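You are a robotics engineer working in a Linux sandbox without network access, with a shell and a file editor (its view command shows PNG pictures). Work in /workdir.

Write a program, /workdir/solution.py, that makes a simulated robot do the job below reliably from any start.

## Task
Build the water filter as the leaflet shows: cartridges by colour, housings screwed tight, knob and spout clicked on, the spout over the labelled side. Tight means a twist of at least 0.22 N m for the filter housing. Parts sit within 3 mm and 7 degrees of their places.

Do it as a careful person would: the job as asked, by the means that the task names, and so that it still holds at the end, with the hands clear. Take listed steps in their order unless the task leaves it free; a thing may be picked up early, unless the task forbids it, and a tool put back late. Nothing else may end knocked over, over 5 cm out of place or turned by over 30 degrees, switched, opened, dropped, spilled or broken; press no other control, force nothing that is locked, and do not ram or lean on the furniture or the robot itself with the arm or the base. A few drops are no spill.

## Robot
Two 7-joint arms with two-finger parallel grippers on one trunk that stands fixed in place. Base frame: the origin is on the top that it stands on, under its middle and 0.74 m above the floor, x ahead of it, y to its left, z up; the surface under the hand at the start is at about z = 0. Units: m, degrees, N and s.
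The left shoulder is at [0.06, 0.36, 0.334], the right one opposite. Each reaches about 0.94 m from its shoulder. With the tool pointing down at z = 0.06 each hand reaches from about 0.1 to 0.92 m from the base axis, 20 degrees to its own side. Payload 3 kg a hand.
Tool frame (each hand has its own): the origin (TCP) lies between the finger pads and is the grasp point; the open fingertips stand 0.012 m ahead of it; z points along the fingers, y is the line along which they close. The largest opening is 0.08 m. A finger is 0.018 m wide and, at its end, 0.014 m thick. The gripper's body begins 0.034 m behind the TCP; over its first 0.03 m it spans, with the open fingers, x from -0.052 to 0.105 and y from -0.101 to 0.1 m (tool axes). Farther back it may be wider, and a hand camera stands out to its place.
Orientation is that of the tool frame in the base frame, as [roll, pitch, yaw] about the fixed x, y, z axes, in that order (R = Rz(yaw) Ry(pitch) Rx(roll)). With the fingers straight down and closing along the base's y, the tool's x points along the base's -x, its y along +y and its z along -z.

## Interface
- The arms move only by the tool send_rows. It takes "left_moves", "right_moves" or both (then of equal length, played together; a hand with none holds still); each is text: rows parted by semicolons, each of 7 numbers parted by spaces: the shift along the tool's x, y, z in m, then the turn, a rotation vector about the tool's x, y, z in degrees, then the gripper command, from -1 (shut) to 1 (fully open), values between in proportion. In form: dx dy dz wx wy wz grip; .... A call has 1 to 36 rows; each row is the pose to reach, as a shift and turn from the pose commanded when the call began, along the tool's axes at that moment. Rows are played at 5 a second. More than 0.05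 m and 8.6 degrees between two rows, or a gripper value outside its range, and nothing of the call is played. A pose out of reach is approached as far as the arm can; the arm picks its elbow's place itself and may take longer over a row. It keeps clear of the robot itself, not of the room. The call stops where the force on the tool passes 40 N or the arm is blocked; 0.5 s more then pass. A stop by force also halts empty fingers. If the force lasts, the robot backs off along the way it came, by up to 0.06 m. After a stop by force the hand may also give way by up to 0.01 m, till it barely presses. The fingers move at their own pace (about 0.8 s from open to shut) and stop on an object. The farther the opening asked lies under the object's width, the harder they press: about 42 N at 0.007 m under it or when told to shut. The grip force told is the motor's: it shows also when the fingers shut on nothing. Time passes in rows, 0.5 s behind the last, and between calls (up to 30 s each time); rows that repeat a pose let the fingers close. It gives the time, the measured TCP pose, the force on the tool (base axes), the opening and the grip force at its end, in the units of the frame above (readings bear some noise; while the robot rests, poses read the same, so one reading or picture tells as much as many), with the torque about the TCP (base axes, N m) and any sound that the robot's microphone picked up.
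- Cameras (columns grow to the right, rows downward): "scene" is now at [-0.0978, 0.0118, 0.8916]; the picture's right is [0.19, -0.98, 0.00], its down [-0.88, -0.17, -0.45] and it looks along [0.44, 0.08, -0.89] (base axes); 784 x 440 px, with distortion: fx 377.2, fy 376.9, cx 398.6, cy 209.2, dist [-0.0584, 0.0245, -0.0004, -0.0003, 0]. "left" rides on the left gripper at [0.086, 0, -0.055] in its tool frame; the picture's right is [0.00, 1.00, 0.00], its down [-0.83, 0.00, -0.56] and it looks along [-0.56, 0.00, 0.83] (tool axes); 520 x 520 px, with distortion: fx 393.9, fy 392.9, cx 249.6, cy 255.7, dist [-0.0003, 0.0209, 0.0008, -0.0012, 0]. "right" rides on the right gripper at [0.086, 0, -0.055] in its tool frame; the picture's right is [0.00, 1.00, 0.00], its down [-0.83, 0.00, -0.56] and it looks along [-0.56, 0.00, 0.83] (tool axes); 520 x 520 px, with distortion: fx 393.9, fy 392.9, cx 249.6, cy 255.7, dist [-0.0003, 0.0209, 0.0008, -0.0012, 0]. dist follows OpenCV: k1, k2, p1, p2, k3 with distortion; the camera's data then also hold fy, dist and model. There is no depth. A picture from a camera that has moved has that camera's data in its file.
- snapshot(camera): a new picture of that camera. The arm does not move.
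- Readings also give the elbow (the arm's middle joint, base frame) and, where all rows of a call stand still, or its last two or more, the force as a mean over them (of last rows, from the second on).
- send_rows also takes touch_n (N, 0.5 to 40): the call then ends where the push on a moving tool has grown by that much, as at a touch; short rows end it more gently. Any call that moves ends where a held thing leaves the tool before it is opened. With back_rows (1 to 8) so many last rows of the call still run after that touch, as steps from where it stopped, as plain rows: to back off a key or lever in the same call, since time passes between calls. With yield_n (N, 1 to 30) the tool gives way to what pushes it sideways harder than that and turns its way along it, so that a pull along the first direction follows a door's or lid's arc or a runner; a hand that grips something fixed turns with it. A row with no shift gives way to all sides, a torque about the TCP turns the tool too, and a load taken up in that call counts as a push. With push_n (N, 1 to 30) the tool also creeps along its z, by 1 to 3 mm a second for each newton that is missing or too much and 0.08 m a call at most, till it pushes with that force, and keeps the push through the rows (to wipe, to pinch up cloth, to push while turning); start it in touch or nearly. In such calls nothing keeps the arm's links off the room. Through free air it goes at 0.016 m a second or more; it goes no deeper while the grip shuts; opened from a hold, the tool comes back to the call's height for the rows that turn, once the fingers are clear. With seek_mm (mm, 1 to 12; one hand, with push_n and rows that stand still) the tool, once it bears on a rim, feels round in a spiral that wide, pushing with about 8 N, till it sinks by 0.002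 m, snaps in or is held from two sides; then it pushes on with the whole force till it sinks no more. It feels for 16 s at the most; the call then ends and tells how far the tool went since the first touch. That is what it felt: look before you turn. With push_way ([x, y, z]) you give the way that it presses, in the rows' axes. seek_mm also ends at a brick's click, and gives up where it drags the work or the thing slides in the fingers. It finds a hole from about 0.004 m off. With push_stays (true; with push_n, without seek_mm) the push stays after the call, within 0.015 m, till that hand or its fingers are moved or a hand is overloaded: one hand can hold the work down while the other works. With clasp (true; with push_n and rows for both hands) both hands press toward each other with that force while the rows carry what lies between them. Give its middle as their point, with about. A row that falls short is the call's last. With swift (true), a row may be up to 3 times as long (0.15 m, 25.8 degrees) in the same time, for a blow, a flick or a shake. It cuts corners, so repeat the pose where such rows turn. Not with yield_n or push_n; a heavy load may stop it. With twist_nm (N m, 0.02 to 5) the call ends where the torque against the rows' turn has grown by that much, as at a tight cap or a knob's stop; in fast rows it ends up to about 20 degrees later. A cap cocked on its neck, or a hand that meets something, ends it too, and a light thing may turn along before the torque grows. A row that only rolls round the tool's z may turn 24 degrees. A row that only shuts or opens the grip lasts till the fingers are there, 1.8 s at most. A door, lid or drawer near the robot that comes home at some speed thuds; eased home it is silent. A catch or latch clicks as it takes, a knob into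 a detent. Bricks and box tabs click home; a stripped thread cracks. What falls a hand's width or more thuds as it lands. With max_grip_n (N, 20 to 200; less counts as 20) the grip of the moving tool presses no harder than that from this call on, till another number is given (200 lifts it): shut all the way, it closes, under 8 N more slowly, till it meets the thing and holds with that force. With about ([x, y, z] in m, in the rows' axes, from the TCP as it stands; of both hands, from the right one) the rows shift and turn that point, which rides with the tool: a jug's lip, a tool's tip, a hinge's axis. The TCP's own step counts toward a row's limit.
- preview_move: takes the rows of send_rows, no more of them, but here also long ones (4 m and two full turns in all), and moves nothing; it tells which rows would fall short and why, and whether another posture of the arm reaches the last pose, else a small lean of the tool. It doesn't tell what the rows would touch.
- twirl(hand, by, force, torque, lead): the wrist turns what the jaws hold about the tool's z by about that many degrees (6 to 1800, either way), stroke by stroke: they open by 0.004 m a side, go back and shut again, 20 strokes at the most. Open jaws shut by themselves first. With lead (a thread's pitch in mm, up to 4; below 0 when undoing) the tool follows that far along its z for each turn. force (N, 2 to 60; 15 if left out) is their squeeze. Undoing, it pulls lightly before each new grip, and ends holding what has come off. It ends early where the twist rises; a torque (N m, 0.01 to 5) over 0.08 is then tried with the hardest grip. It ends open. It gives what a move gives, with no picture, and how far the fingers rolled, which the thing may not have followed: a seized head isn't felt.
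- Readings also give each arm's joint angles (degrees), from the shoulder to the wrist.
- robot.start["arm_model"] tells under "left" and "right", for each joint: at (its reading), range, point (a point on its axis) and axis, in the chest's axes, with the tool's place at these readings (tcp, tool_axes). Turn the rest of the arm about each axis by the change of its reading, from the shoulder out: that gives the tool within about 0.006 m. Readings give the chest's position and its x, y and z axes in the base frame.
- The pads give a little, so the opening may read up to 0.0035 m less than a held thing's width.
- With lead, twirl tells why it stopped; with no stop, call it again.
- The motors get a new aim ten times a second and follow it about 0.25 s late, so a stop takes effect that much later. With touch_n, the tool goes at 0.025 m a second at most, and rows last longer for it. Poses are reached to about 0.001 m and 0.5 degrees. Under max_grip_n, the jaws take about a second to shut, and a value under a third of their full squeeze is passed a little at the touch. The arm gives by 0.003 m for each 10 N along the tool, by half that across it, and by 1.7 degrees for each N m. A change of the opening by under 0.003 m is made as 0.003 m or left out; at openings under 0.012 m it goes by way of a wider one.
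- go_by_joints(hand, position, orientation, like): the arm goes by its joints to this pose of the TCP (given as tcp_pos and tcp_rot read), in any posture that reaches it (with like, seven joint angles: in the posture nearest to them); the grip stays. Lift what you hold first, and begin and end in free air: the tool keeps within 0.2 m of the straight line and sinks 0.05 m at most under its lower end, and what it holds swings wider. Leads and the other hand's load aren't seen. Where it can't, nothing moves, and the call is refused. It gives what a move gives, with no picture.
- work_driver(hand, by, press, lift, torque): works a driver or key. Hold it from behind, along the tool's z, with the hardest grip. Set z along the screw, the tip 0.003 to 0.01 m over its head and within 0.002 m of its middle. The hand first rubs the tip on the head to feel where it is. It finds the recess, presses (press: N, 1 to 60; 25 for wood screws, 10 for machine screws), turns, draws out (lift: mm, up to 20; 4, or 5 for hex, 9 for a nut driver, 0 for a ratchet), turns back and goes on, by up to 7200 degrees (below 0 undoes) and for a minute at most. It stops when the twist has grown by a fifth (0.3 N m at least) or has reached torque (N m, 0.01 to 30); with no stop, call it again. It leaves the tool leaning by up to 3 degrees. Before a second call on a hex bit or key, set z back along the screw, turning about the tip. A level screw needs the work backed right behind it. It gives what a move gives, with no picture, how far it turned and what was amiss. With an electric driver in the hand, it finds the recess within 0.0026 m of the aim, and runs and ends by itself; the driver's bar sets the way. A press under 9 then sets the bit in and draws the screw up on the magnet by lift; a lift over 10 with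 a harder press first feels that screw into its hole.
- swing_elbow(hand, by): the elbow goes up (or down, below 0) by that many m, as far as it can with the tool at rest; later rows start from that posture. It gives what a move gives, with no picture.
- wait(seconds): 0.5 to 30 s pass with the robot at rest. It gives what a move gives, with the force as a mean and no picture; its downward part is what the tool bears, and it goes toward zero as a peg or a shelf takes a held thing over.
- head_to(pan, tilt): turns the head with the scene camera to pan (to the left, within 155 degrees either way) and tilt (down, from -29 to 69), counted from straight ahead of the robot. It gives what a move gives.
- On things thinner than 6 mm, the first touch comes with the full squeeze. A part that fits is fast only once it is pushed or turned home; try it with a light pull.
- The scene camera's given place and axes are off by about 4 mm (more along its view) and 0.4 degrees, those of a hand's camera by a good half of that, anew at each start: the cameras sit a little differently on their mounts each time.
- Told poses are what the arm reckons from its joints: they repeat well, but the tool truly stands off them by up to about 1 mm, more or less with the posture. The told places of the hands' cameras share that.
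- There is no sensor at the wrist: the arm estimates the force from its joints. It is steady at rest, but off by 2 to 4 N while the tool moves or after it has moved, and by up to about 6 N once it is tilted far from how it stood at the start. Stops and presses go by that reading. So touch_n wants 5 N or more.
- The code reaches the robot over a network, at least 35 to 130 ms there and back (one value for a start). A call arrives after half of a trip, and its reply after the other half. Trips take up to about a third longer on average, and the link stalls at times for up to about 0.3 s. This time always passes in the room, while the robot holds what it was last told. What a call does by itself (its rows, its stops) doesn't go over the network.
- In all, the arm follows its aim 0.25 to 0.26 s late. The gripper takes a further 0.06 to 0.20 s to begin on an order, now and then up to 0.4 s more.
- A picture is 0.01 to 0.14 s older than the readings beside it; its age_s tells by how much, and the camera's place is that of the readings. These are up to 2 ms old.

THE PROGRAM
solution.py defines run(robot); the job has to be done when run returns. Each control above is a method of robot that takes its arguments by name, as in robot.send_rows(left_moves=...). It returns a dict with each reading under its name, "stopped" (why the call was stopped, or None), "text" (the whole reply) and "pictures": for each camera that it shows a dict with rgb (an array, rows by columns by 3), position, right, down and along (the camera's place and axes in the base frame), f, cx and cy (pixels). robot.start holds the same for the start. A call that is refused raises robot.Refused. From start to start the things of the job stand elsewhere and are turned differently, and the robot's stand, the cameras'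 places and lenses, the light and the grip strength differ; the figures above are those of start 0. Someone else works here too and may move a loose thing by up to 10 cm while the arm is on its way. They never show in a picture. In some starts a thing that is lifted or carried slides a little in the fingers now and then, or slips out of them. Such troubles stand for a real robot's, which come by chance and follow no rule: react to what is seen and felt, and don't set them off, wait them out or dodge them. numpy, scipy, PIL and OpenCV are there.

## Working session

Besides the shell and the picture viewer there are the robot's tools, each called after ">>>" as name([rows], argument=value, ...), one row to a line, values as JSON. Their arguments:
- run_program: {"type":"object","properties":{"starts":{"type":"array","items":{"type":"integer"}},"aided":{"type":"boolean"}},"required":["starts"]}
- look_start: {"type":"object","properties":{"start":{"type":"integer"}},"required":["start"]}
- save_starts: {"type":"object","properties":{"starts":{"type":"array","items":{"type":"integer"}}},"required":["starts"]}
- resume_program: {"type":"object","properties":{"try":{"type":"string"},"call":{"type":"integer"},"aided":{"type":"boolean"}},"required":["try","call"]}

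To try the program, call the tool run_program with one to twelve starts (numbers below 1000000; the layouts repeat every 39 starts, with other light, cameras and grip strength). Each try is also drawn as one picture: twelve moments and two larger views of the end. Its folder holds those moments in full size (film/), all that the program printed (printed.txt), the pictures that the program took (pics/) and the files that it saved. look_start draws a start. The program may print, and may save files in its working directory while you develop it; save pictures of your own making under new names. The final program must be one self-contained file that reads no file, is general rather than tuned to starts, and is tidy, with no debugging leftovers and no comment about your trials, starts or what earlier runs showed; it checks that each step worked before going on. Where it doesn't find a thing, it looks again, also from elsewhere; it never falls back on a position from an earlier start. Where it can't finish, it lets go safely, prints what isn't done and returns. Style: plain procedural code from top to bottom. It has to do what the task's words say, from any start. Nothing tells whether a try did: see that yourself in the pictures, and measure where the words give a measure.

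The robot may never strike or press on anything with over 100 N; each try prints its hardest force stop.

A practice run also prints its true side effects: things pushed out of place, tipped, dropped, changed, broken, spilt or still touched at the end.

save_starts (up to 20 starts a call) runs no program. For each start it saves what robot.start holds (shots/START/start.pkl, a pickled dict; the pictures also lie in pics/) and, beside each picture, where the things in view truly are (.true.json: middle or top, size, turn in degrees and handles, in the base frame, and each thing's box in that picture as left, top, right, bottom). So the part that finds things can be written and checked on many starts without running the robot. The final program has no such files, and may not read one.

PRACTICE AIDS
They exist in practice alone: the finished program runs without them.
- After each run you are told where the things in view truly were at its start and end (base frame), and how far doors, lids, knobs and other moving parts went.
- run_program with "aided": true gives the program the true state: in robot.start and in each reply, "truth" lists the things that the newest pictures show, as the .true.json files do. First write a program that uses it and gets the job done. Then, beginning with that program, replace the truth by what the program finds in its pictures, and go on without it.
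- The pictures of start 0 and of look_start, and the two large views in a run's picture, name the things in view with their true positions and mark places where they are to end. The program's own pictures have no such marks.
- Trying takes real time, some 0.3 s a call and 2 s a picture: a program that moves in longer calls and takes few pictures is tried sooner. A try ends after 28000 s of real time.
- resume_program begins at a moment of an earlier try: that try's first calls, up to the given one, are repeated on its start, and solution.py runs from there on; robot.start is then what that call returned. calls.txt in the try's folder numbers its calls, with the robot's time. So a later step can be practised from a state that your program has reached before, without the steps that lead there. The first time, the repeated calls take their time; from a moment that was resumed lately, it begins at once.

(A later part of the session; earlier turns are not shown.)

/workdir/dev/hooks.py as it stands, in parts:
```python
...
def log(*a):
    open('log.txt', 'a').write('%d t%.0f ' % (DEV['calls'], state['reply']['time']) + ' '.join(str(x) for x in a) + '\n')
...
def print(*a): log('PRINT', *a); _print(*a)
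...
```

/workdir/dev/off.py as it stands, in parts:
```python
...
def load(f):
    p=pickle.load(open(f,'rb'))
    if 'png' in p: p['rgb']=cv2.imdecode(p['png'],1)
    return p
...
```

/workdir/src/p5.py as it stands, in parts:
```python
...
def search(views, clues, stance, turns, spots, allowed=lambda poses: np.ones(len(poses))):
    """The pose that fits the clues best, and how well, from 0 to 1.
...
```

>>> run_program(starts=[210,211,212,213,214,215,216,217,218,219], aided=true)

```text
start 210: the program ran to its end; ended at 955 s after 560 calls; force stops 0; side effects: none; picture: runs/041_start210/film.png
truly, at the start (base frame, m): filter base middle [0.298, 0.135, 0.032], turned -104.0 degrees; sealing ring middle [0.463, 0.265, 0.023], turned -87.0 degrees; sediment cartridge middle [0.266, 0.423, 0.056], turned -42.0 degrees; sealing ring middle [0.468, 0.178, 0.023], turned -87.0 degrees; carbon cartridge middle [0.251, 0.528, 0.056], turned -105.0 degrees; sealing ring middle [0.473, 0.091, 0.023], turned -87.0 degrees; mineral cartridge middle [0.396, 0.432, 0.056], turned -87.0 degrees; filter housing middle [0.295, -0.111, 0.028], turned -29.0 degrees; filter housing middle [0.204, -0.226, 0.028], turned 34.0 degrees; filter housing middle [0.406, -0.243, 0.028], turned 30.0 degrees; valve knob middle [0.478, 0.438, 0.01], turned 33.0 degrees; filter spout middle [0.488, -0.006, 0.095], turned 3.0 degrees; filter leaflet middle [0.645, 0.191, 0.133], turned -91.0 degrees; ribbed parts board middle [0.469, 0.155, 0.016], turned -87.0 degrees
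truly, at the end (base frame, m): filter base middle [0.296, 0.136, 0.032], turned -104.0 degrees; sealing ring middle [0.327, 0.267, 0.04], turned 4.0 degrees; sediment cartridge middle [0.328, 0.267, 0.093], turned -41.0 degrees; carbon cartridge middle [0.307, 0.184, 0.093], turned 151.0 degrees; sealing ring middle [0.307, 0.184, 0.04], turned -153.0 degrees; mineral cartridge middle [0.288, 0.102, 0.093], turned -131.0 degrees; filter housing middle [0.307, 0.185, 0.107], turned -112.0 degrees; filter housing middle [0.327, 0.267, 0.107], turned -111.0 degrees; filter housing middle [0.287, 0.102, 0.107], turned -113.0 degrees; valve knob middle [0.26, -0.012, 0.055], turned -102.0 degrees; filter spout middle [0.239, 0.044, 0.124], turned -107.0 degrees; lid middle [0.69, -0.64, 0.283], turned -90.0 degrees
Trouble: the housing 1 left the fingers
Trouble: the spout left the fingers
The filter is built.
calls 560 time 954.6 cpu 102

start 211: the program ran to its end; ended at 957 s after 571 calls; force stops 0; side effects: none; picture: runs/041_start211/film.png
truly, at the start (base frame, m): filter base middle [0.263, 0.021, 0.032], turned -84.0 degrees; sealing ring middle [0.457, 0.117, 0.023], turned -90.0 degrees; sediment cartridge middle [0.418, 0.233, 0.056], turned -115.0 degrees; sealing ring middle [0.457, 0.03, 0.023], turned -90.0 degrees; carbon cartridge middle [0.274, 0.439, 0.056], turned -62.0 degrees; sealing ring middle [0.456, -0.057, 0.023], turned -90.0 degrees; mineral cartridge middle [0.295, 0.247, 0.056], turned -77.0 degrees; filter housing middle [0.364, -0.252, 0.028], turned -93.0 degrees; filter housing middle [0.255, -0.284, 0.028], turned -36.0 degrees; filter housing middle [0.471, -0.313, 0.028], turned 45.0 degrees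; valve knob middle [0.585, 0.272, 0.01], turned 45.0 degrees; filter spout middle [0.466, -0.155, 0.095], turned 0.0 degrees; filter leaflet middle [0.658, -0.064, 0.133], turned -88.0 degrees; ribbed parts board middle [0.457, 0.007, 0.016], turned -90.0 degrees
truly, at the end (base frame, m): filter base middle [0.263, 0.023, 0.032], turned -84.0 degrees; sealing ring middle [0.266, -0.013, 0.04], turned -129.0 degrees; sediment cartridge middle [0.248, 0.158, 0.093], turned -64.0 degrees; sealing ring middle [0.248, 0.156, 0.04], turned -100.0 degrees; carbon cartridge middle [0.257, 0.072, 0.093], turned 154.0 degrees; sealing ring middle [0.257, 0.072, 0.04], turned -36.0 degrees; mineral cartridge middle [0.267, -0.011, 0.093], turned -100.0 degrees; filter housing middle [0.257, 0.073, 0.107], turned -48.0 degrees; filter housing middle [0.267, -0.012, 0.107], turned 108.0 degrees; filter housing middle [0.248, 0.157, 0.107], turned -95.0 degrees; valve knob middle [0.28, -0.128, 0.055], turned -24.0 degrees; filter spout middle [0.241, -0.085, 0.124], turned -84.0 degrees
Trouble: the ring 3 left the fingers
Trouble: the housing 3 left the fingers
The filter is built.
calls 571 time 956.8 cpu 95

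start 212: the program ran to its end; ended at 1070 s after 632 calls; force stops 0; side effects: none; picture: runs/041_start212/film.png
truly, at the start (base frame, m): filter base middle [0.172, 0.045, 0.032], turned 106.0 degrees; sealing ring middle [0.371, 0.155, 0.023], turned -79.0 degrees; sediment cartridge middle [0.355, 0.376, 0.056], turned 99.0 degrees; sealing ring middle [0.388, 0.07, 0.023], turned -79.0 degrees; carbon cartridge middle [0.296, 0.288, 0.056], turned 23.0 degrees; sealing ring middle [0.405, -0.015, 0.023], turned -79.0 degrees; mineral cartridge middle [0.416, 0.247, 0.056], turned -21.0 degrees; filter housing middle [0.328, -0.202, 0.028], turned -172.0 degrees; filter housing middle [0.323, -0.342, 0.028], turned -39.0 degrees; filter housing middle [0.545, -0.218, 0.028], turned -36.0 degrees; valve knob middle [0.505, 0.143, 0.01], turned 114.0 degrees; filter spout middle [0.434, -0.109, 0.095], turned 11.0 degrees; filter leaflet middle [0.655, 0.106, 0.133], turned -86.0 degrees; ribbed parts board middle [0.392, 0.048, 0.016], turned -79.0 degrees
truly, at the end (base frame, m): filter base middle [0.171, 0.046, 0.032], turned 106.0 degrees; sealing ring middle [0.207, -0.084, 0.04], turned -116.0 degrees; sediment cartridge middle [0.208, -0.084, 0.093], turned 54.0 degrees; sealing ring middle [0.184, -0.003, 0.039], turned -137.0 degrees; carbon cartridge middle [0.184, -0.002, 0.093], turned -37.0 degrees; mineral cartridge middle [0.161, 0.079, 0.093], turned 83.0 degrees; filter housing middle [0.161, 0.08, 0.107], turned 18.0 degrees; filter housing middle [0.207, -0.084, 0.107], turned -143.0 degrees; filter housing middle [0.184, -0.002, 0.107], turned -82.0 degrees; valve knob middle [0.129, 0.192, 0.055],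 turned -106.0 degrees; filter spout middle [0.174, 0.156, 0.124], turned 106.0 degrees
Trouble: the ring 1 left the fingers
Trouble: the ring 1 left the fingers
Trouble: the blue cartridge left the fingers
Trouble: the blue cartridge left the fingers
The filter is built.
calls 632 time 1069.8 cpu 124

start 213: the program ran to its end; ended at 859 s after 518 calls; force stops 0; side effects: none; picture: runs/041_start213/film.png
truly, at the start (base frame, m): filter base middle [0.297, 0.048, 0.032], turned 90.0 degrees; sealing ring middle [0.455, 0.098, 0.023], turned -101.0 degrees; sediment cartridge middle [0.479, 0.295, 0.056], turned 15.0 degrees; sealing ring middle [0.438, 0.013, 0.023], turned -101.0 degrees; carbon cartridge middle [0.342, 0.376, 0.056], turned 179.0 degrees; sealing ring middle [0.421, -0.073, 0.023], turned -101.0 degrees; mineral cartridge middle [0.34, 0.289, 0.056], turned 159.0 degrees; filter housing middle [0.208, -0.296, 0.028], turned -101.0 degrees; filter housing middle [0.314, -0.48, 0.028], turned 16.0 degrees; filter housing middle [0.405, -0.312, 0.028], turned -179.0 degrees; valve knob middle [0.476, 0.233, 0.01], turned 52.0 degrees; filter spout middle [0.411, -0.171, 0.095], turned -11.0 degrees; filter leaflet middle [0.674, -0.062, 0.133], turned -91.0 degrees; ribbed parts board middle [0.433, -0.01, 0.016], turned -101.0 degrees
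truly, at the end (base frame, m): filter base middle [0.295, 0.048, 0.032], turned 89.0 degrees; sealing ring middle [0.294, -0.001, 0.04], turned -133.0 degrees; sediment cartridge middle [0.294, -0.087, 0.093], turned -15.0 degrees; sealing ring middle [0.295, 0.084, 0.04], turned -73.0 degrees; carbon cartridge middle [0.294, -0.002, 0.093], turned 164.0 degrees; sealing ring middle [0.293, -0.088, 0.04], turned -105.0 degrees; mineral cartridge middle [0.296, 0.083, 0.093], turned 174.0 degrees; filter housing middle [0.295, 0.083, 0.107], turned 87.0 degrees; filter housing middle [0.293, -0.087, 0.107], turned -144.0 degrees; filter housing middle [0.294, -0.002, 0.107], turned 96.0 degrees; valve knob middle [0.297, 0.2, 0.055], turned 80.0 degrees; filter spout middle [0.33, 0.153, 0.124], turned 90.0 degrees
The filter is built.
calls 518 time 859.2 cpu 67

start 214: the program ran to its end; ended at 963 s after 578 calls; force stops 1, the hardest at 40 N; side effects: none; picture: runs/041_start214/film.png
truly, at the start (base frame, m): filter base middle [0.256, 0.098, 0.032], turned -77.0 degrees; sealing ring middle [0.47, 0.2, 0.023], turned -90.0 degrees; sediment cartridge middle [0.303, 0.431, 0.056], turned -78.0 degrees; sealing ring middle [0.47, 0.113, 0.023], turned -90.0 degrees; carbon cartridge middle [0.453, 0.548, 0.056], turned 87.0 degrees; sealing ring middle [0.47, 0.026, 0.023], turned -90.0 degrees; mineral cartridge middle [0.392, 0.328, 0.056], turned -175.0 degrees; filter housing middle [0.185, -0.237, 0.028], turned -91.0 degrees; filter housing middle [0.322, -0.338, 0.028], turned -177.0 degrees; filter housing middle [0.319, -0.21, 0.028], turned 13.0 degrees; valve knob middle [0.381, 0.202, 0.01], turned -96.0 degrees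; filter spout middle [0.479, -0.072, 0.095], turned 0.0 degrees; filter leaflet middle [0.648, -0.018, 0.133], turned -86.0 degrees; ribbed parts board middle [0.47, 0.09, 0.016], turned -90.0 degrees
truly, at the end (base frame, m): filter base middle [0.255, 0.098, 0.032], turned -77.0 degrees; sealing ring middle [0.226, 0.229, 0.04], turned -49.0 degrees; sediment cartridge middle [0.226, 0.23, 0.093], turned -111.0 degrees; sealing ring middle [0.262, 0.063, 0.04], turned -138.0 degrees; carbon cartridge middle [0.245, 0.146, 0.093], turned 38.0 degrees; sealing ring middle [0.244, 0.145, 0.039], turned -34.0 degrees; mineral cartridge middle [0.264, 0.063, 0.093], turned 151.0 degrees; filter housing middle [0.263, 0.063, 0.108], turned 91.0 degrees; filter housing middle [0.244, 0.146, 0.107], turned 52.0 degrees; filter housing middle [0.225, 0.229, 0.107], turned -62.0 degrees; valve knob middle [0.289, -0.051, 0.055], turned -98.0 degrees; filter spout middle [0.246, -0.011, 0.124], turned -80.0 degrees; lid middle [0.69, -0.69, 0.283], turned -90.0 degrees
Trouble: the housing 2 left the fingers
Trouble: the housing 3 left the fingers
The filter is built.
calls 578 time 963.3 cpu 125

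start 215: the program ran to its end; ended at 788 s after 477 calls; force stops 0; side effects: none; picture: runs/041_start215/film.png
truly, at the start (base frame, m): filter base middle [0.261, 0.063, 0.032], turned -104.0 degrees; sealing ring middle [0.437, 0.13, 0.023], turned -79.0 degrees; sediment cartridge middle [0.367, 0.336, 0.056], turned 65.0 degrees; sealing ring middle [0.455, 0.044, 0.023], turned -79.0 degrees; carbon cartridge middle [0.388, 0.416, 0.056], turned 165.0 degrees; sealing ring middle [0.472, -0.041, 0.023], turned -79.0 degrees; mineral cartridge middle [0.393, 0.27, 0.056], turned 177.0 degrees; filter housing middle [0.355, -0.202, 0.028], turned 32.0 degrees; filter housing middle [0.304, -0.348, 0.028], turned -41.0 degrees; filter housing middle [0.507, -0.229, 0.028], turned -90.0 degrees; valve knob middle [0.443, 0.37, 0.01], turned -178.0 degrees; filter spout middle [0.501, -0.135, 0.095], turned 11.0 degrees; filter leaflet middle [0.65, -0.039, 0.133], turned -90.0 degrees; ribbed parts board middle [0.459, 0.022, 0.016], turned -79.0 degrees
truly, at the end (base frame, m): filter base middle [0.259, 0.063, 0.032], turned -104.0 degrees; sealing ring middle [0.293, 0.193, 0.04], turned -56.0 degrees; sediment cartridge middle [0.293, 0.195, 0.093], turned 66.0 degrees; sealing ring middle [0.271, 0.112, 0.04], turned -77.0 degrees; carbon cartridge middle [0.272, 0.111, 0.093], turned 151.0 degrees; mineral cartridge middle [0.252, 0.029, 0.093], turned 149.0 degrees; filter housing middle [0.272, 0.112, 0.107], turned 25.0 degrees; filter housing middle [0.293, 0.194, 0.107], turned -98.0 degrees; filter housing middle [0.251, 0.029, 0.107], turned -111.0 degrees; valve knob middle [0.222, -0.084, 0.055], turned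 106.0 degrees; filter spout middle [0.202, -0.03, 0.124], turned -105.0 degrees
The filter is built.
calls 477 time 787.6 cpu 48

start 216: the program ran to its end; ended at 751 s after 493 calls; force stops 0; side effects: none; picture: runs/041_start216/film.png
truly, at the start (base frame, m): filter base middle [0.292, 0.032, 0.032], turned -77.0 degrees; sealing ring middle [0.46, 0.145, 0.023], turned -90.0 degrees; sediment cartridge middle [0.461, 0.402, 0.056], turned 22.0 degrees; sealing ring middle [0.46, 0.058, 0.023], turned -90.0 degrees; carbon cartridge middle [0.299, 0.355, 0.056], turned 4.0 degrees; sealing ring middle [0.46, -0.029, 0.023], turned -90.0 degrees; mineral cartridge middle [0.36, 0.279, 0.056], turned 156.0 degrees; filter housing middle [0.249, -0.238, 0.028], turned 143.0 degrees; filter housing middle [0.307, -0.414, 0.028], turned 72.0 degrees; filter housing middle [0.447, -0.275, 0.028], turned 25.0 degrees; valve knob middle [0.432, 0.255, 0.01], turned -152.0 degrees; filter spout middle [0.47, -0.127, 0.095], turned 0.0 degrees; filter leaflet middle [0.639, 0.044, 0.133], turned -96.0 degrees; ribbed parts board middle [0.46, 0.035, 0.016], turned -90.0 degrees
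truly, at the end (base frame, m): filter base middle [0.292, 0.032, 0.032], turned -77.0 degrees; sealing ring middle [0.3, -0.001, 0.04], turned -92.0 degrees; sediment cartridge middle [0.263, 0.163, 0.093], turned 34.0 degrees; sealing ring middle [0.281, 0.08, 0.04], turned -63.0 degrees; carbon cartridge middle [0.282, 0.081, 0.093], turned -59.0 degrees; sealing ring middle [0.264, 0.163, 0.04], turned -34.0 degrees; mineral cartridge middle [0.3, -0.002, 0.093], turned 168.0 degrees; filter housing middle [0.3, -0.002, 0.107], turned 13.0 degrees; filter housing middle [0.281, 0.081, 0.107], turned -71.0 degrees; filter housing middle [0.263, 0.164, 0.107], turned -115.0 degrees; valve knob middle [0.325, -0.116, 0.055], turned -169.0 degrees; filter spout middle [0.282, -0.077, 0.124], turned -79.0 degrees
The filter is built.
calls 493 time 751.0 cpu 48

start 217: the program ran to its end; ended at 939 s after 545 calls; force stops 0; side effects: none; picture: runs/041_start217/film.png
truly, at the start (base frame, m): filter base middle [0.245, 0.075, 0.032], turned 85.0 degrees; sealing ring middle [0.439, 0.135, 0.023], turned -95.0 degrees; sediment cartridge middle [0.314, 0.377, 0.056], turned -146.0 degrees; sealing ring middle [0.432, 0.048, 0.023], turned -95.0 degrees; carbon cartridge middle [0.387, 0.465, 0.056], turned -80.0 degrees; sealing ring middle [0.425, -0.039, 0.023], turned -95.0 degrees; mineral cartridge middle [0.381, 0.265, 0.056], turned -175.0 degrees; filter housing middle [0.244, -0.241, 0.028], turned -85.0 degrees; filter housing middle [0.352, -0.373, 0.028], turned -70.0 degrees; filter housing middle [0.496, -0.276, 0.028], turned 126.0 degrees; valve knob middle [0.382, 0.358, 0.01], turned 5.0 degrees; filter spout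 middle [0.426, -0.137, 0.095], turned -5.0 degrees; filter leaflet middle [0.6, 0.043, 0.133], turned -90.0 degrees; ribbed parts board middle [0.43, 0.025, 0.016], turned -95.0 degrees
truly, at the end (base frame, m): filter base middle [0.243, 0.075, 0.032], turned 86.0 degrees; sealing ring middle [0.245, 0.111, 0.04], turned -179.0 degrees; sediment cartridge middle [0.233, -0.06, 0.093], turned 179.0 degrees; sealing ring middle [0.24, 0.025, 0.04], turned -55.0 degrees; carbon cartridge middle [0.239, 0.025, 0.093], turned 141.0 degrees; mineral cartridge middle [0.246, 0.11, 0.093], turned -150.0 degrees; filter housing middle [0.239, 0.025, 0.107], turned 106.0 degrees; filter housing middle [0.233, -0.059, 0.107], turned 89.0 degrees; filter housing middle [0.246, 0.11, 0.107], turned -95.0 degrees; valve knob middle [0.255, 0.227, 0.055], turned 16.0 degrees; filter spout middle [0.284, 0.177, 0.124], turned 85.0 degrees; lid middle [0.64, -0.74, 0.283], turned -90.0 degrees
Trouble: the housing 3 is not where it was
The filter is built.
calls 545 time 939.2 cpu 94

start 218: the program ran to its end; ended at 824 s after 486 calls; force stops 0; side effects: none; picture: runs/041_start218/film.png
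truly, at the start (base frame, m): filter base middle [0.299, 0.036, 0.032], turned 104.0 degrees; sealing ring middle [0.486, 0.248, 0.023], turned -99.0 degrees; sediment cartridge middle [0.346, 0.349, 0.056], turned -134.0 degrees; sealing ring middle [0.472, 0.162, 0.023], turned -99.0 degrees; carbon cartridge middle [0.436, 0.435, 0.056], turned 59.0 degrees; sealing ring middle [0.458, 0.077, 0.023], turned -99.0 degrees; mineral cartridge middle [0.281, 0.307, 0.056], turned -177.0 degrees; filter housing middle [0.151, -0.169, 0.028], turned -93.0 degrees; filter housing middle [0.348, -0.331, 0.028], turned 57.0 degrees; filter housing middle [0.349, -0.202, 0.065], turned -111.0 degrees; valve knob middle [0.618, 0.3, 0.01], turned 115.0 degrees; filter spout middle [0.453, -0.022, 0.095], turned -9.0 degrees; filter leaflet middle [0.665, 0.039, 0.133], turned -92.0 degrees; ribbed parts board middle [0.469, 0.14, 0.016], turned -99.0 degrees
truly, at the end (base frame, m): filter base middle [0.298, 0.036, 0.032], turned 104.0 degrees; sealing ring middle [0.31, -0.012, 0.04], turned -161.0 degrees; sediment cartridge middle [0.33, -0.094, 0.093], turned -120.0 degrees; sealing ring middle [0.289, 0.071, 0.039], turned -96.0 degrees; carbon cartridge middle [0.31, -0.013, 0.093], turned -31.0 degrees; mineral cartridge middle [0.29, 0.071, 0.093], turned 136.0 degrees; filter housing middle [0.29, 0.07, 0.107], turned 57.0 degrees; filter housing middle [0.31, -0.012, 0.107], turned -114.0 degrees; filter housing middle [0.33, -0.095, 0.107], turned -91.0 degrees; valve knob middle [0.262, 0.184, 0.055], turned 146.0 degrees; filter spout middle [0.305, 0.146, 0.124], turned 104.0 degrees; lid middle [0.69, -0.69, 0.283], turned -90.0 degrees
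The filter is built.
calls 486 time 823.5 cpu 66

start 219: the program ran to its end; ended at 910 s after 535 calls; force stops 0; side effects: none; picture: runs/041_start219/film.png
truly, at the start (base frame, m): filter base middle [0.278, 0.077, 0.032], turned -101.0 degrees; sealing ring middle [0.45, 0.169, 0.023], turned -86.0 degrees; sediment cartridge middle [0.389, 0.405, 0.056], turned 174.0 degrees; sealing ring middle [0.456, 0.082, 0.023], turned -86.0 degrees; carbon cartridge middle [0.496, 0.516, 0.056], turned 23.0 degrees; sealing ring middle [0.462, -0.005, 0.023], turned -86.0 degrees; mineral cartridge middle [0.229, 0.302, 0.056], turned 71.0 degrees; filter housing middle [0.258, -0.223, 0.065], turned -74.0 degrees; filter housing middle [0.328, -0.371, 0.028], turned 111.0 degrees; filter housing middle [0.493, -0.265, 0.028], turned -55.0 degrees; valve knob middle [0.462, 0.262, 0.01], turned -107.0 degrees; filter spout middle [0.478, -0.102, 0.095], turned 4.0 degrees; filter leaflet middle [0.647, 0.125, 0.133], turned -95.0 degrees; ribbed parts board middle [0.458, 0.059, 0.016], turned -86.0 degrees
truly, at the end (base frame, m): filter base middle [0.279, 0.078, 0.032], turned -101.0 degrees; sealing ring middle [0.272, 0.042, 0.04], turned -104.0 degrees; sediment cartridge middle [0.305, 0.21, 0.093], turned 148.0 degrees; sealing ring middle [0.288, 0.127, 0.04], turned -81.0 degrees; carbon cartridge middle [0.289, 0.126, 0.093], turned -19.0 degrees; sealing ring middle [0.306, 0.209, 0.039], turned -36.0 degrees; mineral cartridge middle [0.273, 0.043, 0.093], turned 30.0 degrees; filter housing middle [0.289, 0.127, 0.107], turned 3.0 degrees; filter housing middle [0.272, 0.043, 0.107], turned 57.0 degrees; filter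 housing middle [0.305, 0.21, 0.107], turned -6.0 degrees; valve knob middle [0.25, -0.072, 0.055], turned -148.0 degrees; filter spout middle [0.226, -0.018, 0.124], turned -103.0 degrees; lid middle [0.69, -0.69, 0.283], turned -90.0 degrees
The filter is built.
calls 535 time 909.7 cpu 109
```

```bash
cd /workdir; grep "SITE\|PRINT Tr\| grip \|touch \|seek \|survey\|>>\|twist\|fitted\|over " runs/041_start214/log.txt | cut -c1-200 | sed -n '/housing/,$p' | grep -v "changed by as much" | head -110
```

```text
210 t311 SITE right housing 2 cost 0.35 lean -59    [ 0.2566 -0.2249  0.0285] [ 21.  -9.   3. 140.   6.  78.   9.] 0.0 0.0
220 t327 grip right housing 2 z 0.0284 F [0.4, 0.4, 1.1] M [0.05, -0.12, -0.45] gap 0.0551 43.5
221 t330 SITE right housing 2 cost 0.30 lean -59    [ 0.47 -0.21  0.  ] [  -9.   -9.    6.  137.   57.   84. -131.] 0.0 0.0
225 t336    >> send_rows ['heard: thud', 'stopped in row 4 (right hand): the held thing left the tool; the commanded pose is now the measured one']
225 t337 PRINT Trouble: the housing 2 left the fingers
242 t364 survey [] [('housing 2', [0.469, -0.206, 0.0], 0)]
243 t384 SITE right housing 2 cost 0.73 lean 0    [ 0.4694 -0.206   0.    ] [ 18. -19.   2. 139.   1.  60. -55.] 0.0 0.0
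252 t396 grip right housing 2 z 0.1188 F [1.1, -0.4, -0.4] M [0.14, 0.15, -0.16] gap 0.0555 43.7
253 t398 SITE right housing 2 cost 0.38 lean 0    [0.2263 0.2305 0.042 ] [ 68.  11.   7. 104.  -2.  65. -27.] 0.0 0.0
261 t407 over housing 2 true offset [-1.9 -0.0 31.0] tilt 0 yaw -54.0
263 t410 touch right -0.4 z 0.1696 F [-0.3, 0.6, 0.5] M [-0.07, 0.13, -0.23] gap 0.0555 43.9
266 t414 fitted housing 2 true offset [-1.9 -0.0 9.0] tilt 0 yaw -54.0
267 t415 SITE right housing 2 cost 0.80 lean 0    [0.226  0.2293 0.042 ] [ 70.  15.   5. 110.  -2.  55. -27.] 165.0 135.0
276 t428 twist 300 sum 300 None z 0.1684 F [4.3, 0.8, 0.8] M [-0.19, 0.18, -0.18] gap 0.0555 21.8 [ 88.  24. -15. 113.   8.  45. 102.]
283 t439 twist 300 sum 600 None z 0.1646 F [3.6, 0.0, 0.4] M [0.12, 0.23, -0.3] gap 0.0551 21.8 [ 89.  24. -16. 113.   9.  44. 102.]
288 t449 twist 300 sum 900 None z 0.1631 F [3.7, -0.3, 1.7] M [-0.08, 0.12, -0.21] gap 0.0559 21.2 [ 90.  24. -17. 113.  10.  45. 102.]
294 t458 twist 135 sum 1035 None z 0.1618 F [2.3, 4.5, -0.2] M [-0.11, -0.01, -0.15] gap 0.0555 21.2 [ 63.  24.  12. 113.  -7.  44. -53.]
295 t458    >> send_rows ['stopped in row 27 (right hand): the torque grew by the amount asked; the commanded pose is now the measured one']
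295 t464 twist 51 sum 1086 stopped in r z 0.1614 F [1.1, -0.1, 0.3] M [0.13, 0.5, -0.26] gap 0.0555 21.9 [ 72.  24.   3. 113.  -2.  44.  -6.]
296 t465 twist 0 sum 1086 more z 0.1614 F [0.7, -0.9, 0.3] M [0.1, 0.24, 0.39] gap 0.0555 21.6 [ 72.  24.   2. 113.  -1.  44.  -5.]
299 t470 SITE left housing 1 cost 0.72 lean 90    [ 0.3869 -0.3353  0.0285] [ 57.  42.  20.  72. -14.  68.  80.] 0.0 0.0
311 t489 grip left housing 1 z 0.0283 F [0.1, -0.1, -0.6] M [0.08, -0.14, 0.11] gap 0.0528 43.3
312 t492 SITE left housing 1 cost 0.40 lean 90    [0.5  0.33 0.  ] [-29.   3.   4. 144.  82.  95.  33.] 0.0 0.0
324 t510 SITE left housing 1 cost 0.97 lean 0    [0.5  0.33 0.  ] [  3. -18.   1. 138.   0.  60. -26.] 0.0 0.0
333 t523 grip left housing 1 z 0.1188 F [0.0, 1.0, 0.4] M [0.04, -0.01, 0.24] gap 0.0551 43.9
334 t526 SITE left housing 1 cost 0.75 lean 0    [0.2441 0.1461 0.042 ] [ -6. -73.  44. 158.  41.  89. -69.] 0.0 0.0
341 t533 over housing 1 true offset [-1.4 1.1 33.0] tilt 0 yaw 60.0
343 t536 touch left -0.5 z 0.1690 F [-3.7, 0.0, 1.4] M [0.17, -0.22, 0.3] gap 0.0551 44.0
346 t539 fitted housing 1 true offset [-0.4 0.1 9.0] tilt 0 yaw 60.0
347 t540 SITE right housing 1 cost 0.61 lean 0    [0.2469 0.1487 0.042 ] [ 68.   4.   2. 125.  -0.  51. -62.] 135.0 165.0
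359 t560 twist 300 sum 300 None z 0.1676 F [2.5, 0.5, -1.3] M [-0.18, -0.08, -0.19] gap 0.0555 22.1 [ 85.  13. -15. 129.   5.  38. 100.]
364 t570 twist 300 sum 600 None z 0.1654 F [3.0, 1.0, -1.1] M [-0.1, -0.08, -0.17] gap 0.0547 22.0 [ 84.  13. -14. 129.   5.  38. 100.]
369 t579 twist 300 sum 900 None z 0.1625 F [4.4, 2.7, 1.7] M [-0.26, 0.03, -0.31] gap 0.0555 21.9 [ 85.  14. -15. 129.   6.  38.  99.]
374 t588 twist 134 sum 1035 None z 0.1612 F [0.9, 2.1, -1.5] M [-0.03, 0.15, -0.13] gap 0.0555 21.8 [ 67.  13.   3. 129.  -1.  38. -62.]
375 t588    >> send_rows ['stopped in row 27 (right hand): the torque grew by the amount asked; the commanded pose is now the measured one']
375 t594 twist 52 sum 1087 stopped in r z 0.1608 F [0.3, 1.2, -0.9] M [-0.17, 0.08, -0.26] gap 0.0555 21.4 [ 72.  13.  -2. 129.   1.  38. -11.]
376 t595 twist 0 sum 1087 more z 0.1608 F [1.0, -1.2, 0.1] M [0.12, 0.11, 0.77] gap 0.0555 21.4 [ 72.  13.  -2. 129.   1.  38. -10.]
379 t600 SITE right housing 3 cost 0.31 lean 135    [ 0.1848 -0.1712  0.0285] [ 63. -24.   5. 158. -13.  89. -17.] 0.0 0.0
389 t613 grip right housing 3 z 0.0288 F [0.7, -0.5, -0.3] M [0.03, 0.1, -0.14] gap 0.0566 44.1
390 t616 SITE right housing 3 cost 0.60 lean 135    [ 0.565  -0.42    0.0285] [ -8.  25.   3.  96.  -5. 103.  -4.] 0.0 0.0
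414 t653 survey [] [('housing 3', [0.563, -0.417, 0.034], 93)]
415 t684 SITE right housing 3 cost 0.30 lean 90    [ 0.5633 -0.4169  0.0336] [ -7. -15.  -1. 150.   0.  42.  -8.] 0.0 0.0
424 t698 grip right housing 3 z 0.0282 F [0.4, 0.4, 0.2] M [-0.02, 0.01, -0.18] gap 0.0524 44.3
425 t698    >> send_rows ['stopped in row 5 (right hand): the held thing left the tool; the commanded pose is now the measured one']
425 t700 PRINT Trouble: the housing 3 left the fingers
442 t728 survey [] [('housing 3', [0.586, -0.413, 0.029], 90)]
443 t750 SITE right housing 3 cost 0.50 lean 90    [ 0.5857 -0.4126  0.0285] [ -5. -13.  -2. 147.  -1.  45.  -8.] 0.0 0.0
452 t765 grip right housing 3 z 0.0286 F [0.4, 0.1, 0.5] M [-0.05, 0.0, -0.07] gap 0.0524 44.1
453 t767 SITE right housing 3 cost 0.47 lean 90    [ 0.47 -0.24  0.  ] [  2. -18. -10. 163. 108.  75.  31.] 0.0 0.0
463 t783 SITE right housing 3 cost 0.64 lean 0    [ 0.47 -0.24  0.  ] [ 11. -21.   5. 140.   2.  60. -60.] 0.0 0.0
472 t796 grip right housing 3 z 0.1191 F [-0.4, -0.1, 0.9] M [0.03, 0.0, -0.07] gap 0.0555 44.1
473 t799 SITE right housing 3 cost 0.29 lean 0    [0.2627 0.0647 0.042 ] [ 53. -13.  11. 133.   3.  60. -85.] 0.0 0.0
480 t807 over housing 3 true offset [0.7 0.2 33.0] tilt 0 yaw -36.0
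482 t810 touch right -0.5 z 0.1698 F [1.0, 0.4, -0.1] M [-0.02, 0.07, -0.13] gap 0.0555 44.0
485 t813 fitted housing 3 true offset [0.7 0.2 9.0] tilt 0 yaw -37.0
486 t814 SITE left housing 3 cost 0.70 lean 0    [0.2628 0.0627 0.042 ] [ 59. -28.  -4. 158.  -2.  50. -66.] 165.0 120.0
498 t834 twist 285 sum 285 None z 0.1667 F [-6.3, 10.1, 4.2] M [0.12, -0.09, 0.19] gap 0.0547 22.4 [  74.  -16.  -22.  164.  -10.   31. -181.]
503 t844 twist 286 sum 571 None z 0.1652 F [-7.8, 9.8, 3.4] M [0.23, -0.15, 0.35] gap 0.0547 25.9 [  71.  -15.  -17.  164.   -8.   31. -182.]
508 t854 twist 285 sum 856 None z 0.1628 F [-7.5, 9.8, 2.3] M [-0.01, 0.09, 0.14] gap 0.0551 21.4 [  68.  -14.  -14.  164.   -6.   30. -184.]
513 t863 twist 179 sum 1035 None z 0.1621 F [-9.3, 5.4, 4.2] M [0.08, 0.24, -0.1] gap 0.0555 21.7 [ 52. -13.   3. 163.   2.  30. -83.]
514 t863    >> send_rows ['stopped in row 13 (left hand): the torque grew by the amount asked; the commanded pose is now the measured one']
514 t867 twist 22 sum 1057 stopped in r z 0.1617 F [-3.5, -1.3, -1.3] M [-0.15, -0.12, 0.35] gap 0.0555 21.6 [  55.  -13.    1.  163.   -0.   30. -103.]
515 t869 twist 0 sum 1057 more z 0.1617 F [-3.3, -0.8, -1.8] M [-0.13, -0.04, 0.22] gap 0.0555 21.2 [  55.  -13.    0.  163.   -0.   30. -106.]
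518 t874 SITE left knob cost 0.95 lean 0    [0.3813 0.203  0.    ] [-105.   38.  128.  158.  -37.   53.  -66.] 0.0 0.0
528 t889 grip left knob z 0.0168 F [0.7, 0.5, 0.4] M [0.22, -0.09, 0.23] gap 0.027 43.9
529 t892 SITE left knob cost 0.34 lean 0    [ 0.2906 -0.0499  0.045 ] [ 61.  -5.   0. 141.   0.  44. -62.] 0.0 0.0
538 t904 over knob true offset [1.7 -1.5 32.0] tilt 1 yaw -99.0
539 t907 touch left 7.8 z 0.0719 F [-0.2, 1.9, -0.1] M [-0.15, -0.07, 0.03] gap 0.027 44.0
540 t907    >> send_rows ['the left tool went since the first touch: [0.0005, 0.0012, -0.0085]', 'stopped in row 4 (left hand): it sank and bears again, or is held from two sides; the commanded pose i
540 t910 seek left 0.0 z 0.0634 F [-0.5, 1.1, 1.4] M [-0.05, -0.14, 0.16] gap 0.027 43.9
541 t911 touch left -0.6 z 0.0635 F [1.1, 0.2, -0.1] M [0.06, 0.02, 0.16] gap 0.027 43.7
543 t913    >> send_rows ['heard: snap']
547 t920 fitted knob true offset [0.7 -0.5 0.0] tilt 0 yaw -98.0
548 t921 SITE left spout cost 0.54 lean 0 h0   [ 0.479  -0.0398  0.0125] [ 40.   7.   5. 106.  -2.  70. -44.] 0.0 0.0
551 t924 SITE left spout cost 0.53 lean 0 h0   [ 0.4828 -0.0312  0.0125] [ 44.   6.  -1. 107.  -2.  69. -47.] 0.0 0.0
558 t933 grip left spout z 0.1506 F [0.3, 1.0, 0.4] M [-0.01, 0.0, 0.16] gap 0.0091 44.1
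561 t939 SITE left spout cost 0.30 lean 0 h0   [ 0.2809 -0.0052  0.042 ] [  48.  -22.   10.  139.    4.   64. -112.] 0.0 0.0
568 t948 over spout true offset [2.2 0.6 33.5] tilt 1 yaw -80.0
570 t952 touch left -3.5 z 0.1785 F [-0.5, 0.5, 0.0] M [-0.01, -0.2, 0.13] gap 0.0091 43.8
571 t952    >> send_rows ['heard: snap']
575 t959 fitted spout true offset [1.2 0.6 -0.5] tilt 0 yaw -80.0
576 t960 SITE left spout cost 0.27 lean 0 h0   [ 0.2843 -0.0045  0.042 ] [  51.  -22.    7.  138.    3.   63. -111.] 0.0 0.0
```

View /workdir/runs/041_start214/film.png

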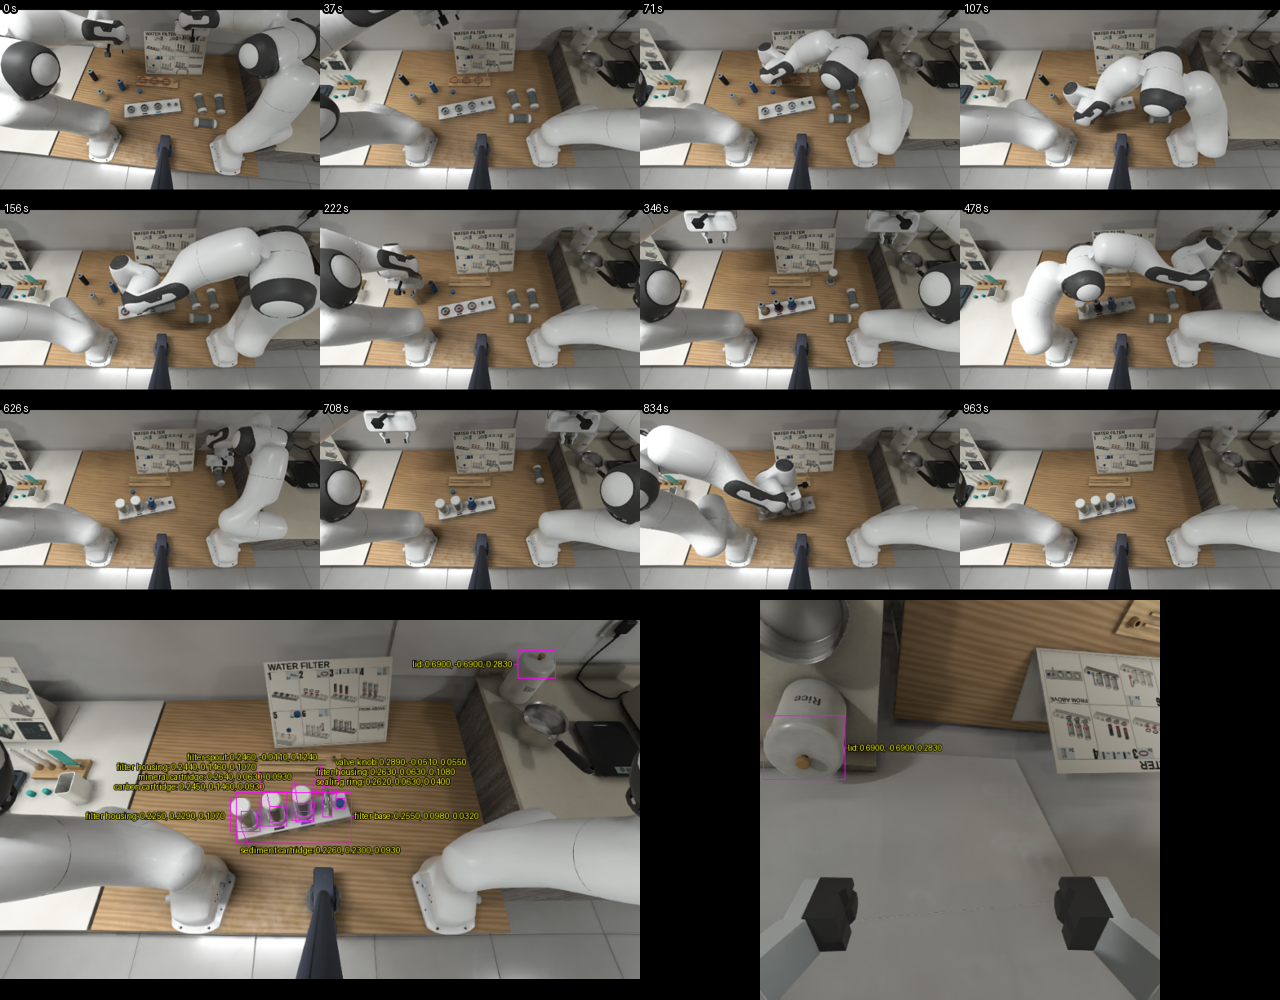

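```bash
cd /workdir; ls runs/041_start214 | grep -v pkl; ls dev; cat > dev/t30.py <<'EOF'
import sys,glob,re,pickle,numpy as np,os
for d in sorted(glob.glob('/workdir/runs/0*')):
    if not os.path.exists(d+'/log.txt') or int(d.split('/')[-1][:3])<int(sys.argv[1]): continue
    L=open(d+'/log.txt').read().split('\n')
    pk=sorted(glob.glob(d+'/c*.pkl'))
    y0={}; rows=[]; cur=None; last=[]
    for l in L:
        m=re.search(r'fitted (housing \d) true offset .* yaw (\S+)',l)
        if m: y0[m[1]]=float(m[2])
        m=re.search(r'SITE (\w+) (housing \d).* \[ *(\S+) +(\S+) +0.042 *\]',l)
        if m: cur=(m[1],m[2],float(m[3]),float(m[4]))
        m=re.search(r'^(\d+) t\S+ twist (\S+) sum (\S+) (.*?) z \S+ F (\[.*?\]) M (\[.*?\]) gap .*\[(.*)\]',l)
        if m:
            last.append((int(m[1]),float(m[2]),float(m[3]),m[4],eval(m[5]),eval(m[6]),[float(x) for x in m[7].split()]))
            if m[4]=='more': rows.append((cur,y0.get(cur[1]),last)); last=[]
    for cur,y,last in rows:
        ye=None
        for p in pk[::-1]:
            if int(p[-8:-4])<last[-1][0]: break
            try: T=pickle.load(open(p,'rb'))['truth'] or []
            except Exception as e: continue
            t=[t for t in T if 'housing' in t['name'] and np.hypot(t['centre'][0]-cur[2],t['centre'][1]-cur[3])<0.02]
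            if t: ye=t[0]['yaw']; break
        tot=None if ye is None or y is None else (y-ye-840)%360+840
        print(d.split('/')[-1],cur[0][0],'true',tot,'sum',last[-1][2],'Mz',[x[5][2] for x in last[-3:]],'maxF %.0f'%max(np.hypot(*x[4][:2]) for x in last),'q4 %.0f q6 %.0f'%(last[-1][6][3],last[-1][6][5]),'dq7',last[-1][6][6]-last[-2][6][6], '<<<<' if tot and tot<1082 else '')
EOF
python3 dev/t30.py 0 > /tmp/t30.txt; wc -l /tmp/t30.txt; grep -v "true None" /tmp/t30.txt | wc -l; grep "<<<<" /tmp/t30.txt; grep 041_ /tmp/t30.txt
```

```text
calls.txt
film
film.png
log.txt
pics
printed.txt
solution.py
D1.pkl
data.py
e1.py
e10.py
e11.py
e12.py
e13.py
e14.py
e15.py
e16.py
e17.py
e18.py
e19.py
e2.py
e3.py
e4.py
e5.py
e6.py
e7.py
e8.py
e9.py
ed.py
final.py
final_v1.py
final_v2.py
hooks.py
lib0.py
lint.py
mk.sh
mont.py
o.png
off.py
t1.py
t10.py
t11.py
t12.py
t13.py
t14.py
t15.py
t16.py
t17.py
t18.py
t19.py
t2.py
t20.py
t21.py
t22.py
t23.py
t24.py
t25.py
t3.py
t4.py
t5.py
t6.py
t7.py
t8.py
t9.py
truth.py
u1.py
u2.py
u3.py
u4.py
u5.py
u6.py
u7.py
v1.py
v2.py
v3.py
v4.py
v5.py
vis0.py
w1.py
w10.py
w11.py
w12.py
w13.py
w14.py
w15.py
w16.py
w2.py
w3.py
w4.py
w5.py
w6.py
w7.py
w8.py
w9.py
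x1.py
x2.py
x3.py
x4.py
x5.py
x6.py
x7.py
yaws.json
99 /tmp/t30.txt
99
041_start214 l true 952.0 sum 1057.0 Mz [-0.1, 0.35, 0.22] maxF 13 q4 163 q6 30 dq7 -3.0 <<<<
041_start216 l true 1050.0 sum 1046.0 Mz [-0.41, -0.14, -0.14] maxF 9 q4 150 q6 32 dq7 -3.0 <<<<
041_start219 r true 1059.0 sum 1055.0 Mz [0.01, 0.32, 0.39] maxF 4 q4 130 q6 38 dq7 2.0 <<<<
041_start210 r true 1087.0 sum 1089.0 Mz [0.08, 0.16, 0.66] maxF 4 q4 96 q6 50 dq7 1.0 
041_start210 r true 1088.0 sum 1086.0 Mz [-0.03, 0.04, 0.57] maxF 6 q4 116 q6 42 dq7 1.0 
041_start210 r true 1089.0 sum 1087.0 Mz [-0.04, 0.16, 0.57] maxF 6 q4 134 q6 36 dq7 2.0 
041_start211 r true 1087.0 sum 1086.0 Mz [-0.21, -0.34, 0.4] maxF 2 q4 127 q6 38 dq7 1.0 
041_start211 r true 1087.0 sum 1087.0 Mz [-0.22, -0.35, 0.26] maxF 8 q4 142 q6 34 dq7 2.0 
041_start211 r true 1087.0 sum 1088.0 Mz [-0.09, -0.43, 0.43] maxF 6 q4 155 q6 31 dq7 1.0 
041_start212 l true 1088.0 sum 1086.0 Mz [-0.07, -0.11, 0.62] maxF 5 q4 144 q6 33 dq7 -2.0 
041_start212 r true 1089.0 sum 1088.0 Mz [-0.03, -0.19, 0.64] maxF 6 q4 160 q6 30 dq7 1.0 
041_start212 r true 1089.0 sum 1088.0 Mz [0.16, -0.23, 0.77] maxF 8 q4 147 q6 32 dq7 1.0 
041_start213 r true 1089.0 sum 1090.0 Mz [0.11, -0.29, 0.58] maxF 9 q4 163 q6 30 dq7 1.0 
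041_start213 l true 1089.0 sum 1088.0 Mz [0.03, 0.01, 0.65] maxF 7 q4 150 q6 32 dq7 -2.0 
041_start213 l true 1088.0 sum 1087.0 Mz [-0.09, -0.44, 0.52] maxF 4 q4 162 q6 30 dq7 -2.0 
041_start214 r true 1088.0 sum 1086.0 Mz [-0.15, -0.26, 0.39] maxF 5 q4 113 q6 44 dq7 1.0 
041_start214 r true 1088.0 sum 1087.0 Mz [-0.13, -0.26, 0.77] maxF 5 q4 129 q6 38 dq7 1.0 
041_start214 l true 952.0 sum 1057.0 Mz [-0.1, 0.35, 0.22] maxF 13 q4 163 q6 30 dq7 -3.0 <<<<
041_start215 r true 1089.0 sum 1086.0 Mz [0.08, 0.05, 0.74] maxF 6 q4 116 q6 42 dq7 1.0 
041_start215 r true 1089.0 sum 1087.0 Mz [0.09, 0.16, 0.64] maxF 4 q4 134 q6 36 dq7 2.0 
041_start215 r true 1088.0 sum 1086.0 Mz [0.02, -0.02, 0.47] maxF 2 q4 150 q6 31 dq7 2.0 
041_start216 r true 1087.0 sum 1086.0 Mz [-0.15, -0.08, 0.44] maxF 4 q4 125 q6 39 dq7 1.0 
041_start216 r true 1088.0 sum 1088.0 Mz [0.15, -0.46, 0.59] maxF 6 q4 139 q6 34 dq7 1.0 
041_start216 l true 1050.0 sum 1046.0 Mz [-0.41, -0.14, -0.14] maxF 9 q4 150 q6 32 dq7 -3.0 <<<<
041_start217 r true 1086.0 sum 1152.0 Mz [-0.05, 0.03, 0.13] maxF 15 q4 165 q6 30 dq7 3.0 
041_start217 l true 1087.0 sum 1086.0 Mz [0.18, -0.01, 0.72] maxF 3 q4 159 q6 30 dq7 -1.0 
041_start217 r true 1087.0 sum 1086.0 Mz [-0.15, -0.25, 0.49] maxF 5 q4 136 q6 35 dq7 1.0 
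041_start218 r true 1089.0 sum 1088.0 Mz [-0.01, -0.22, 0.66] maxF 8 q4 160 q6 30 dq7 1.0 
041_start218 r true 1088.0 sum 1088.0 Mz [-0.02, -0.12, 0.61] maxF 7 q4 151 q6 32 dq7 2.0 
041_start218 l true 1089.0 sum 1092.0 Mz [-0.01, -0.03, 0.57] maxF 6 q4 161 q6 30 dq7 -1.0 
041_start219 r true 1090.0 sum 1089.0 Mz [0.19, -0.25, 1.06] maxF 4 q4 112 q6 44 dq7 0.0 
041_start219 r true 1059.0 sum 1055.0 Mz [0.01, 0.32, 0.39] maxF 4 q4 130 q6 38 dq7 2.0 <<<<
041_start219 l true 1086.0 sum 1083.0 Mz [-0.16, -0.11, 0.22] maxF 4 q4 159 q6 30 dq7 -2.0 
```

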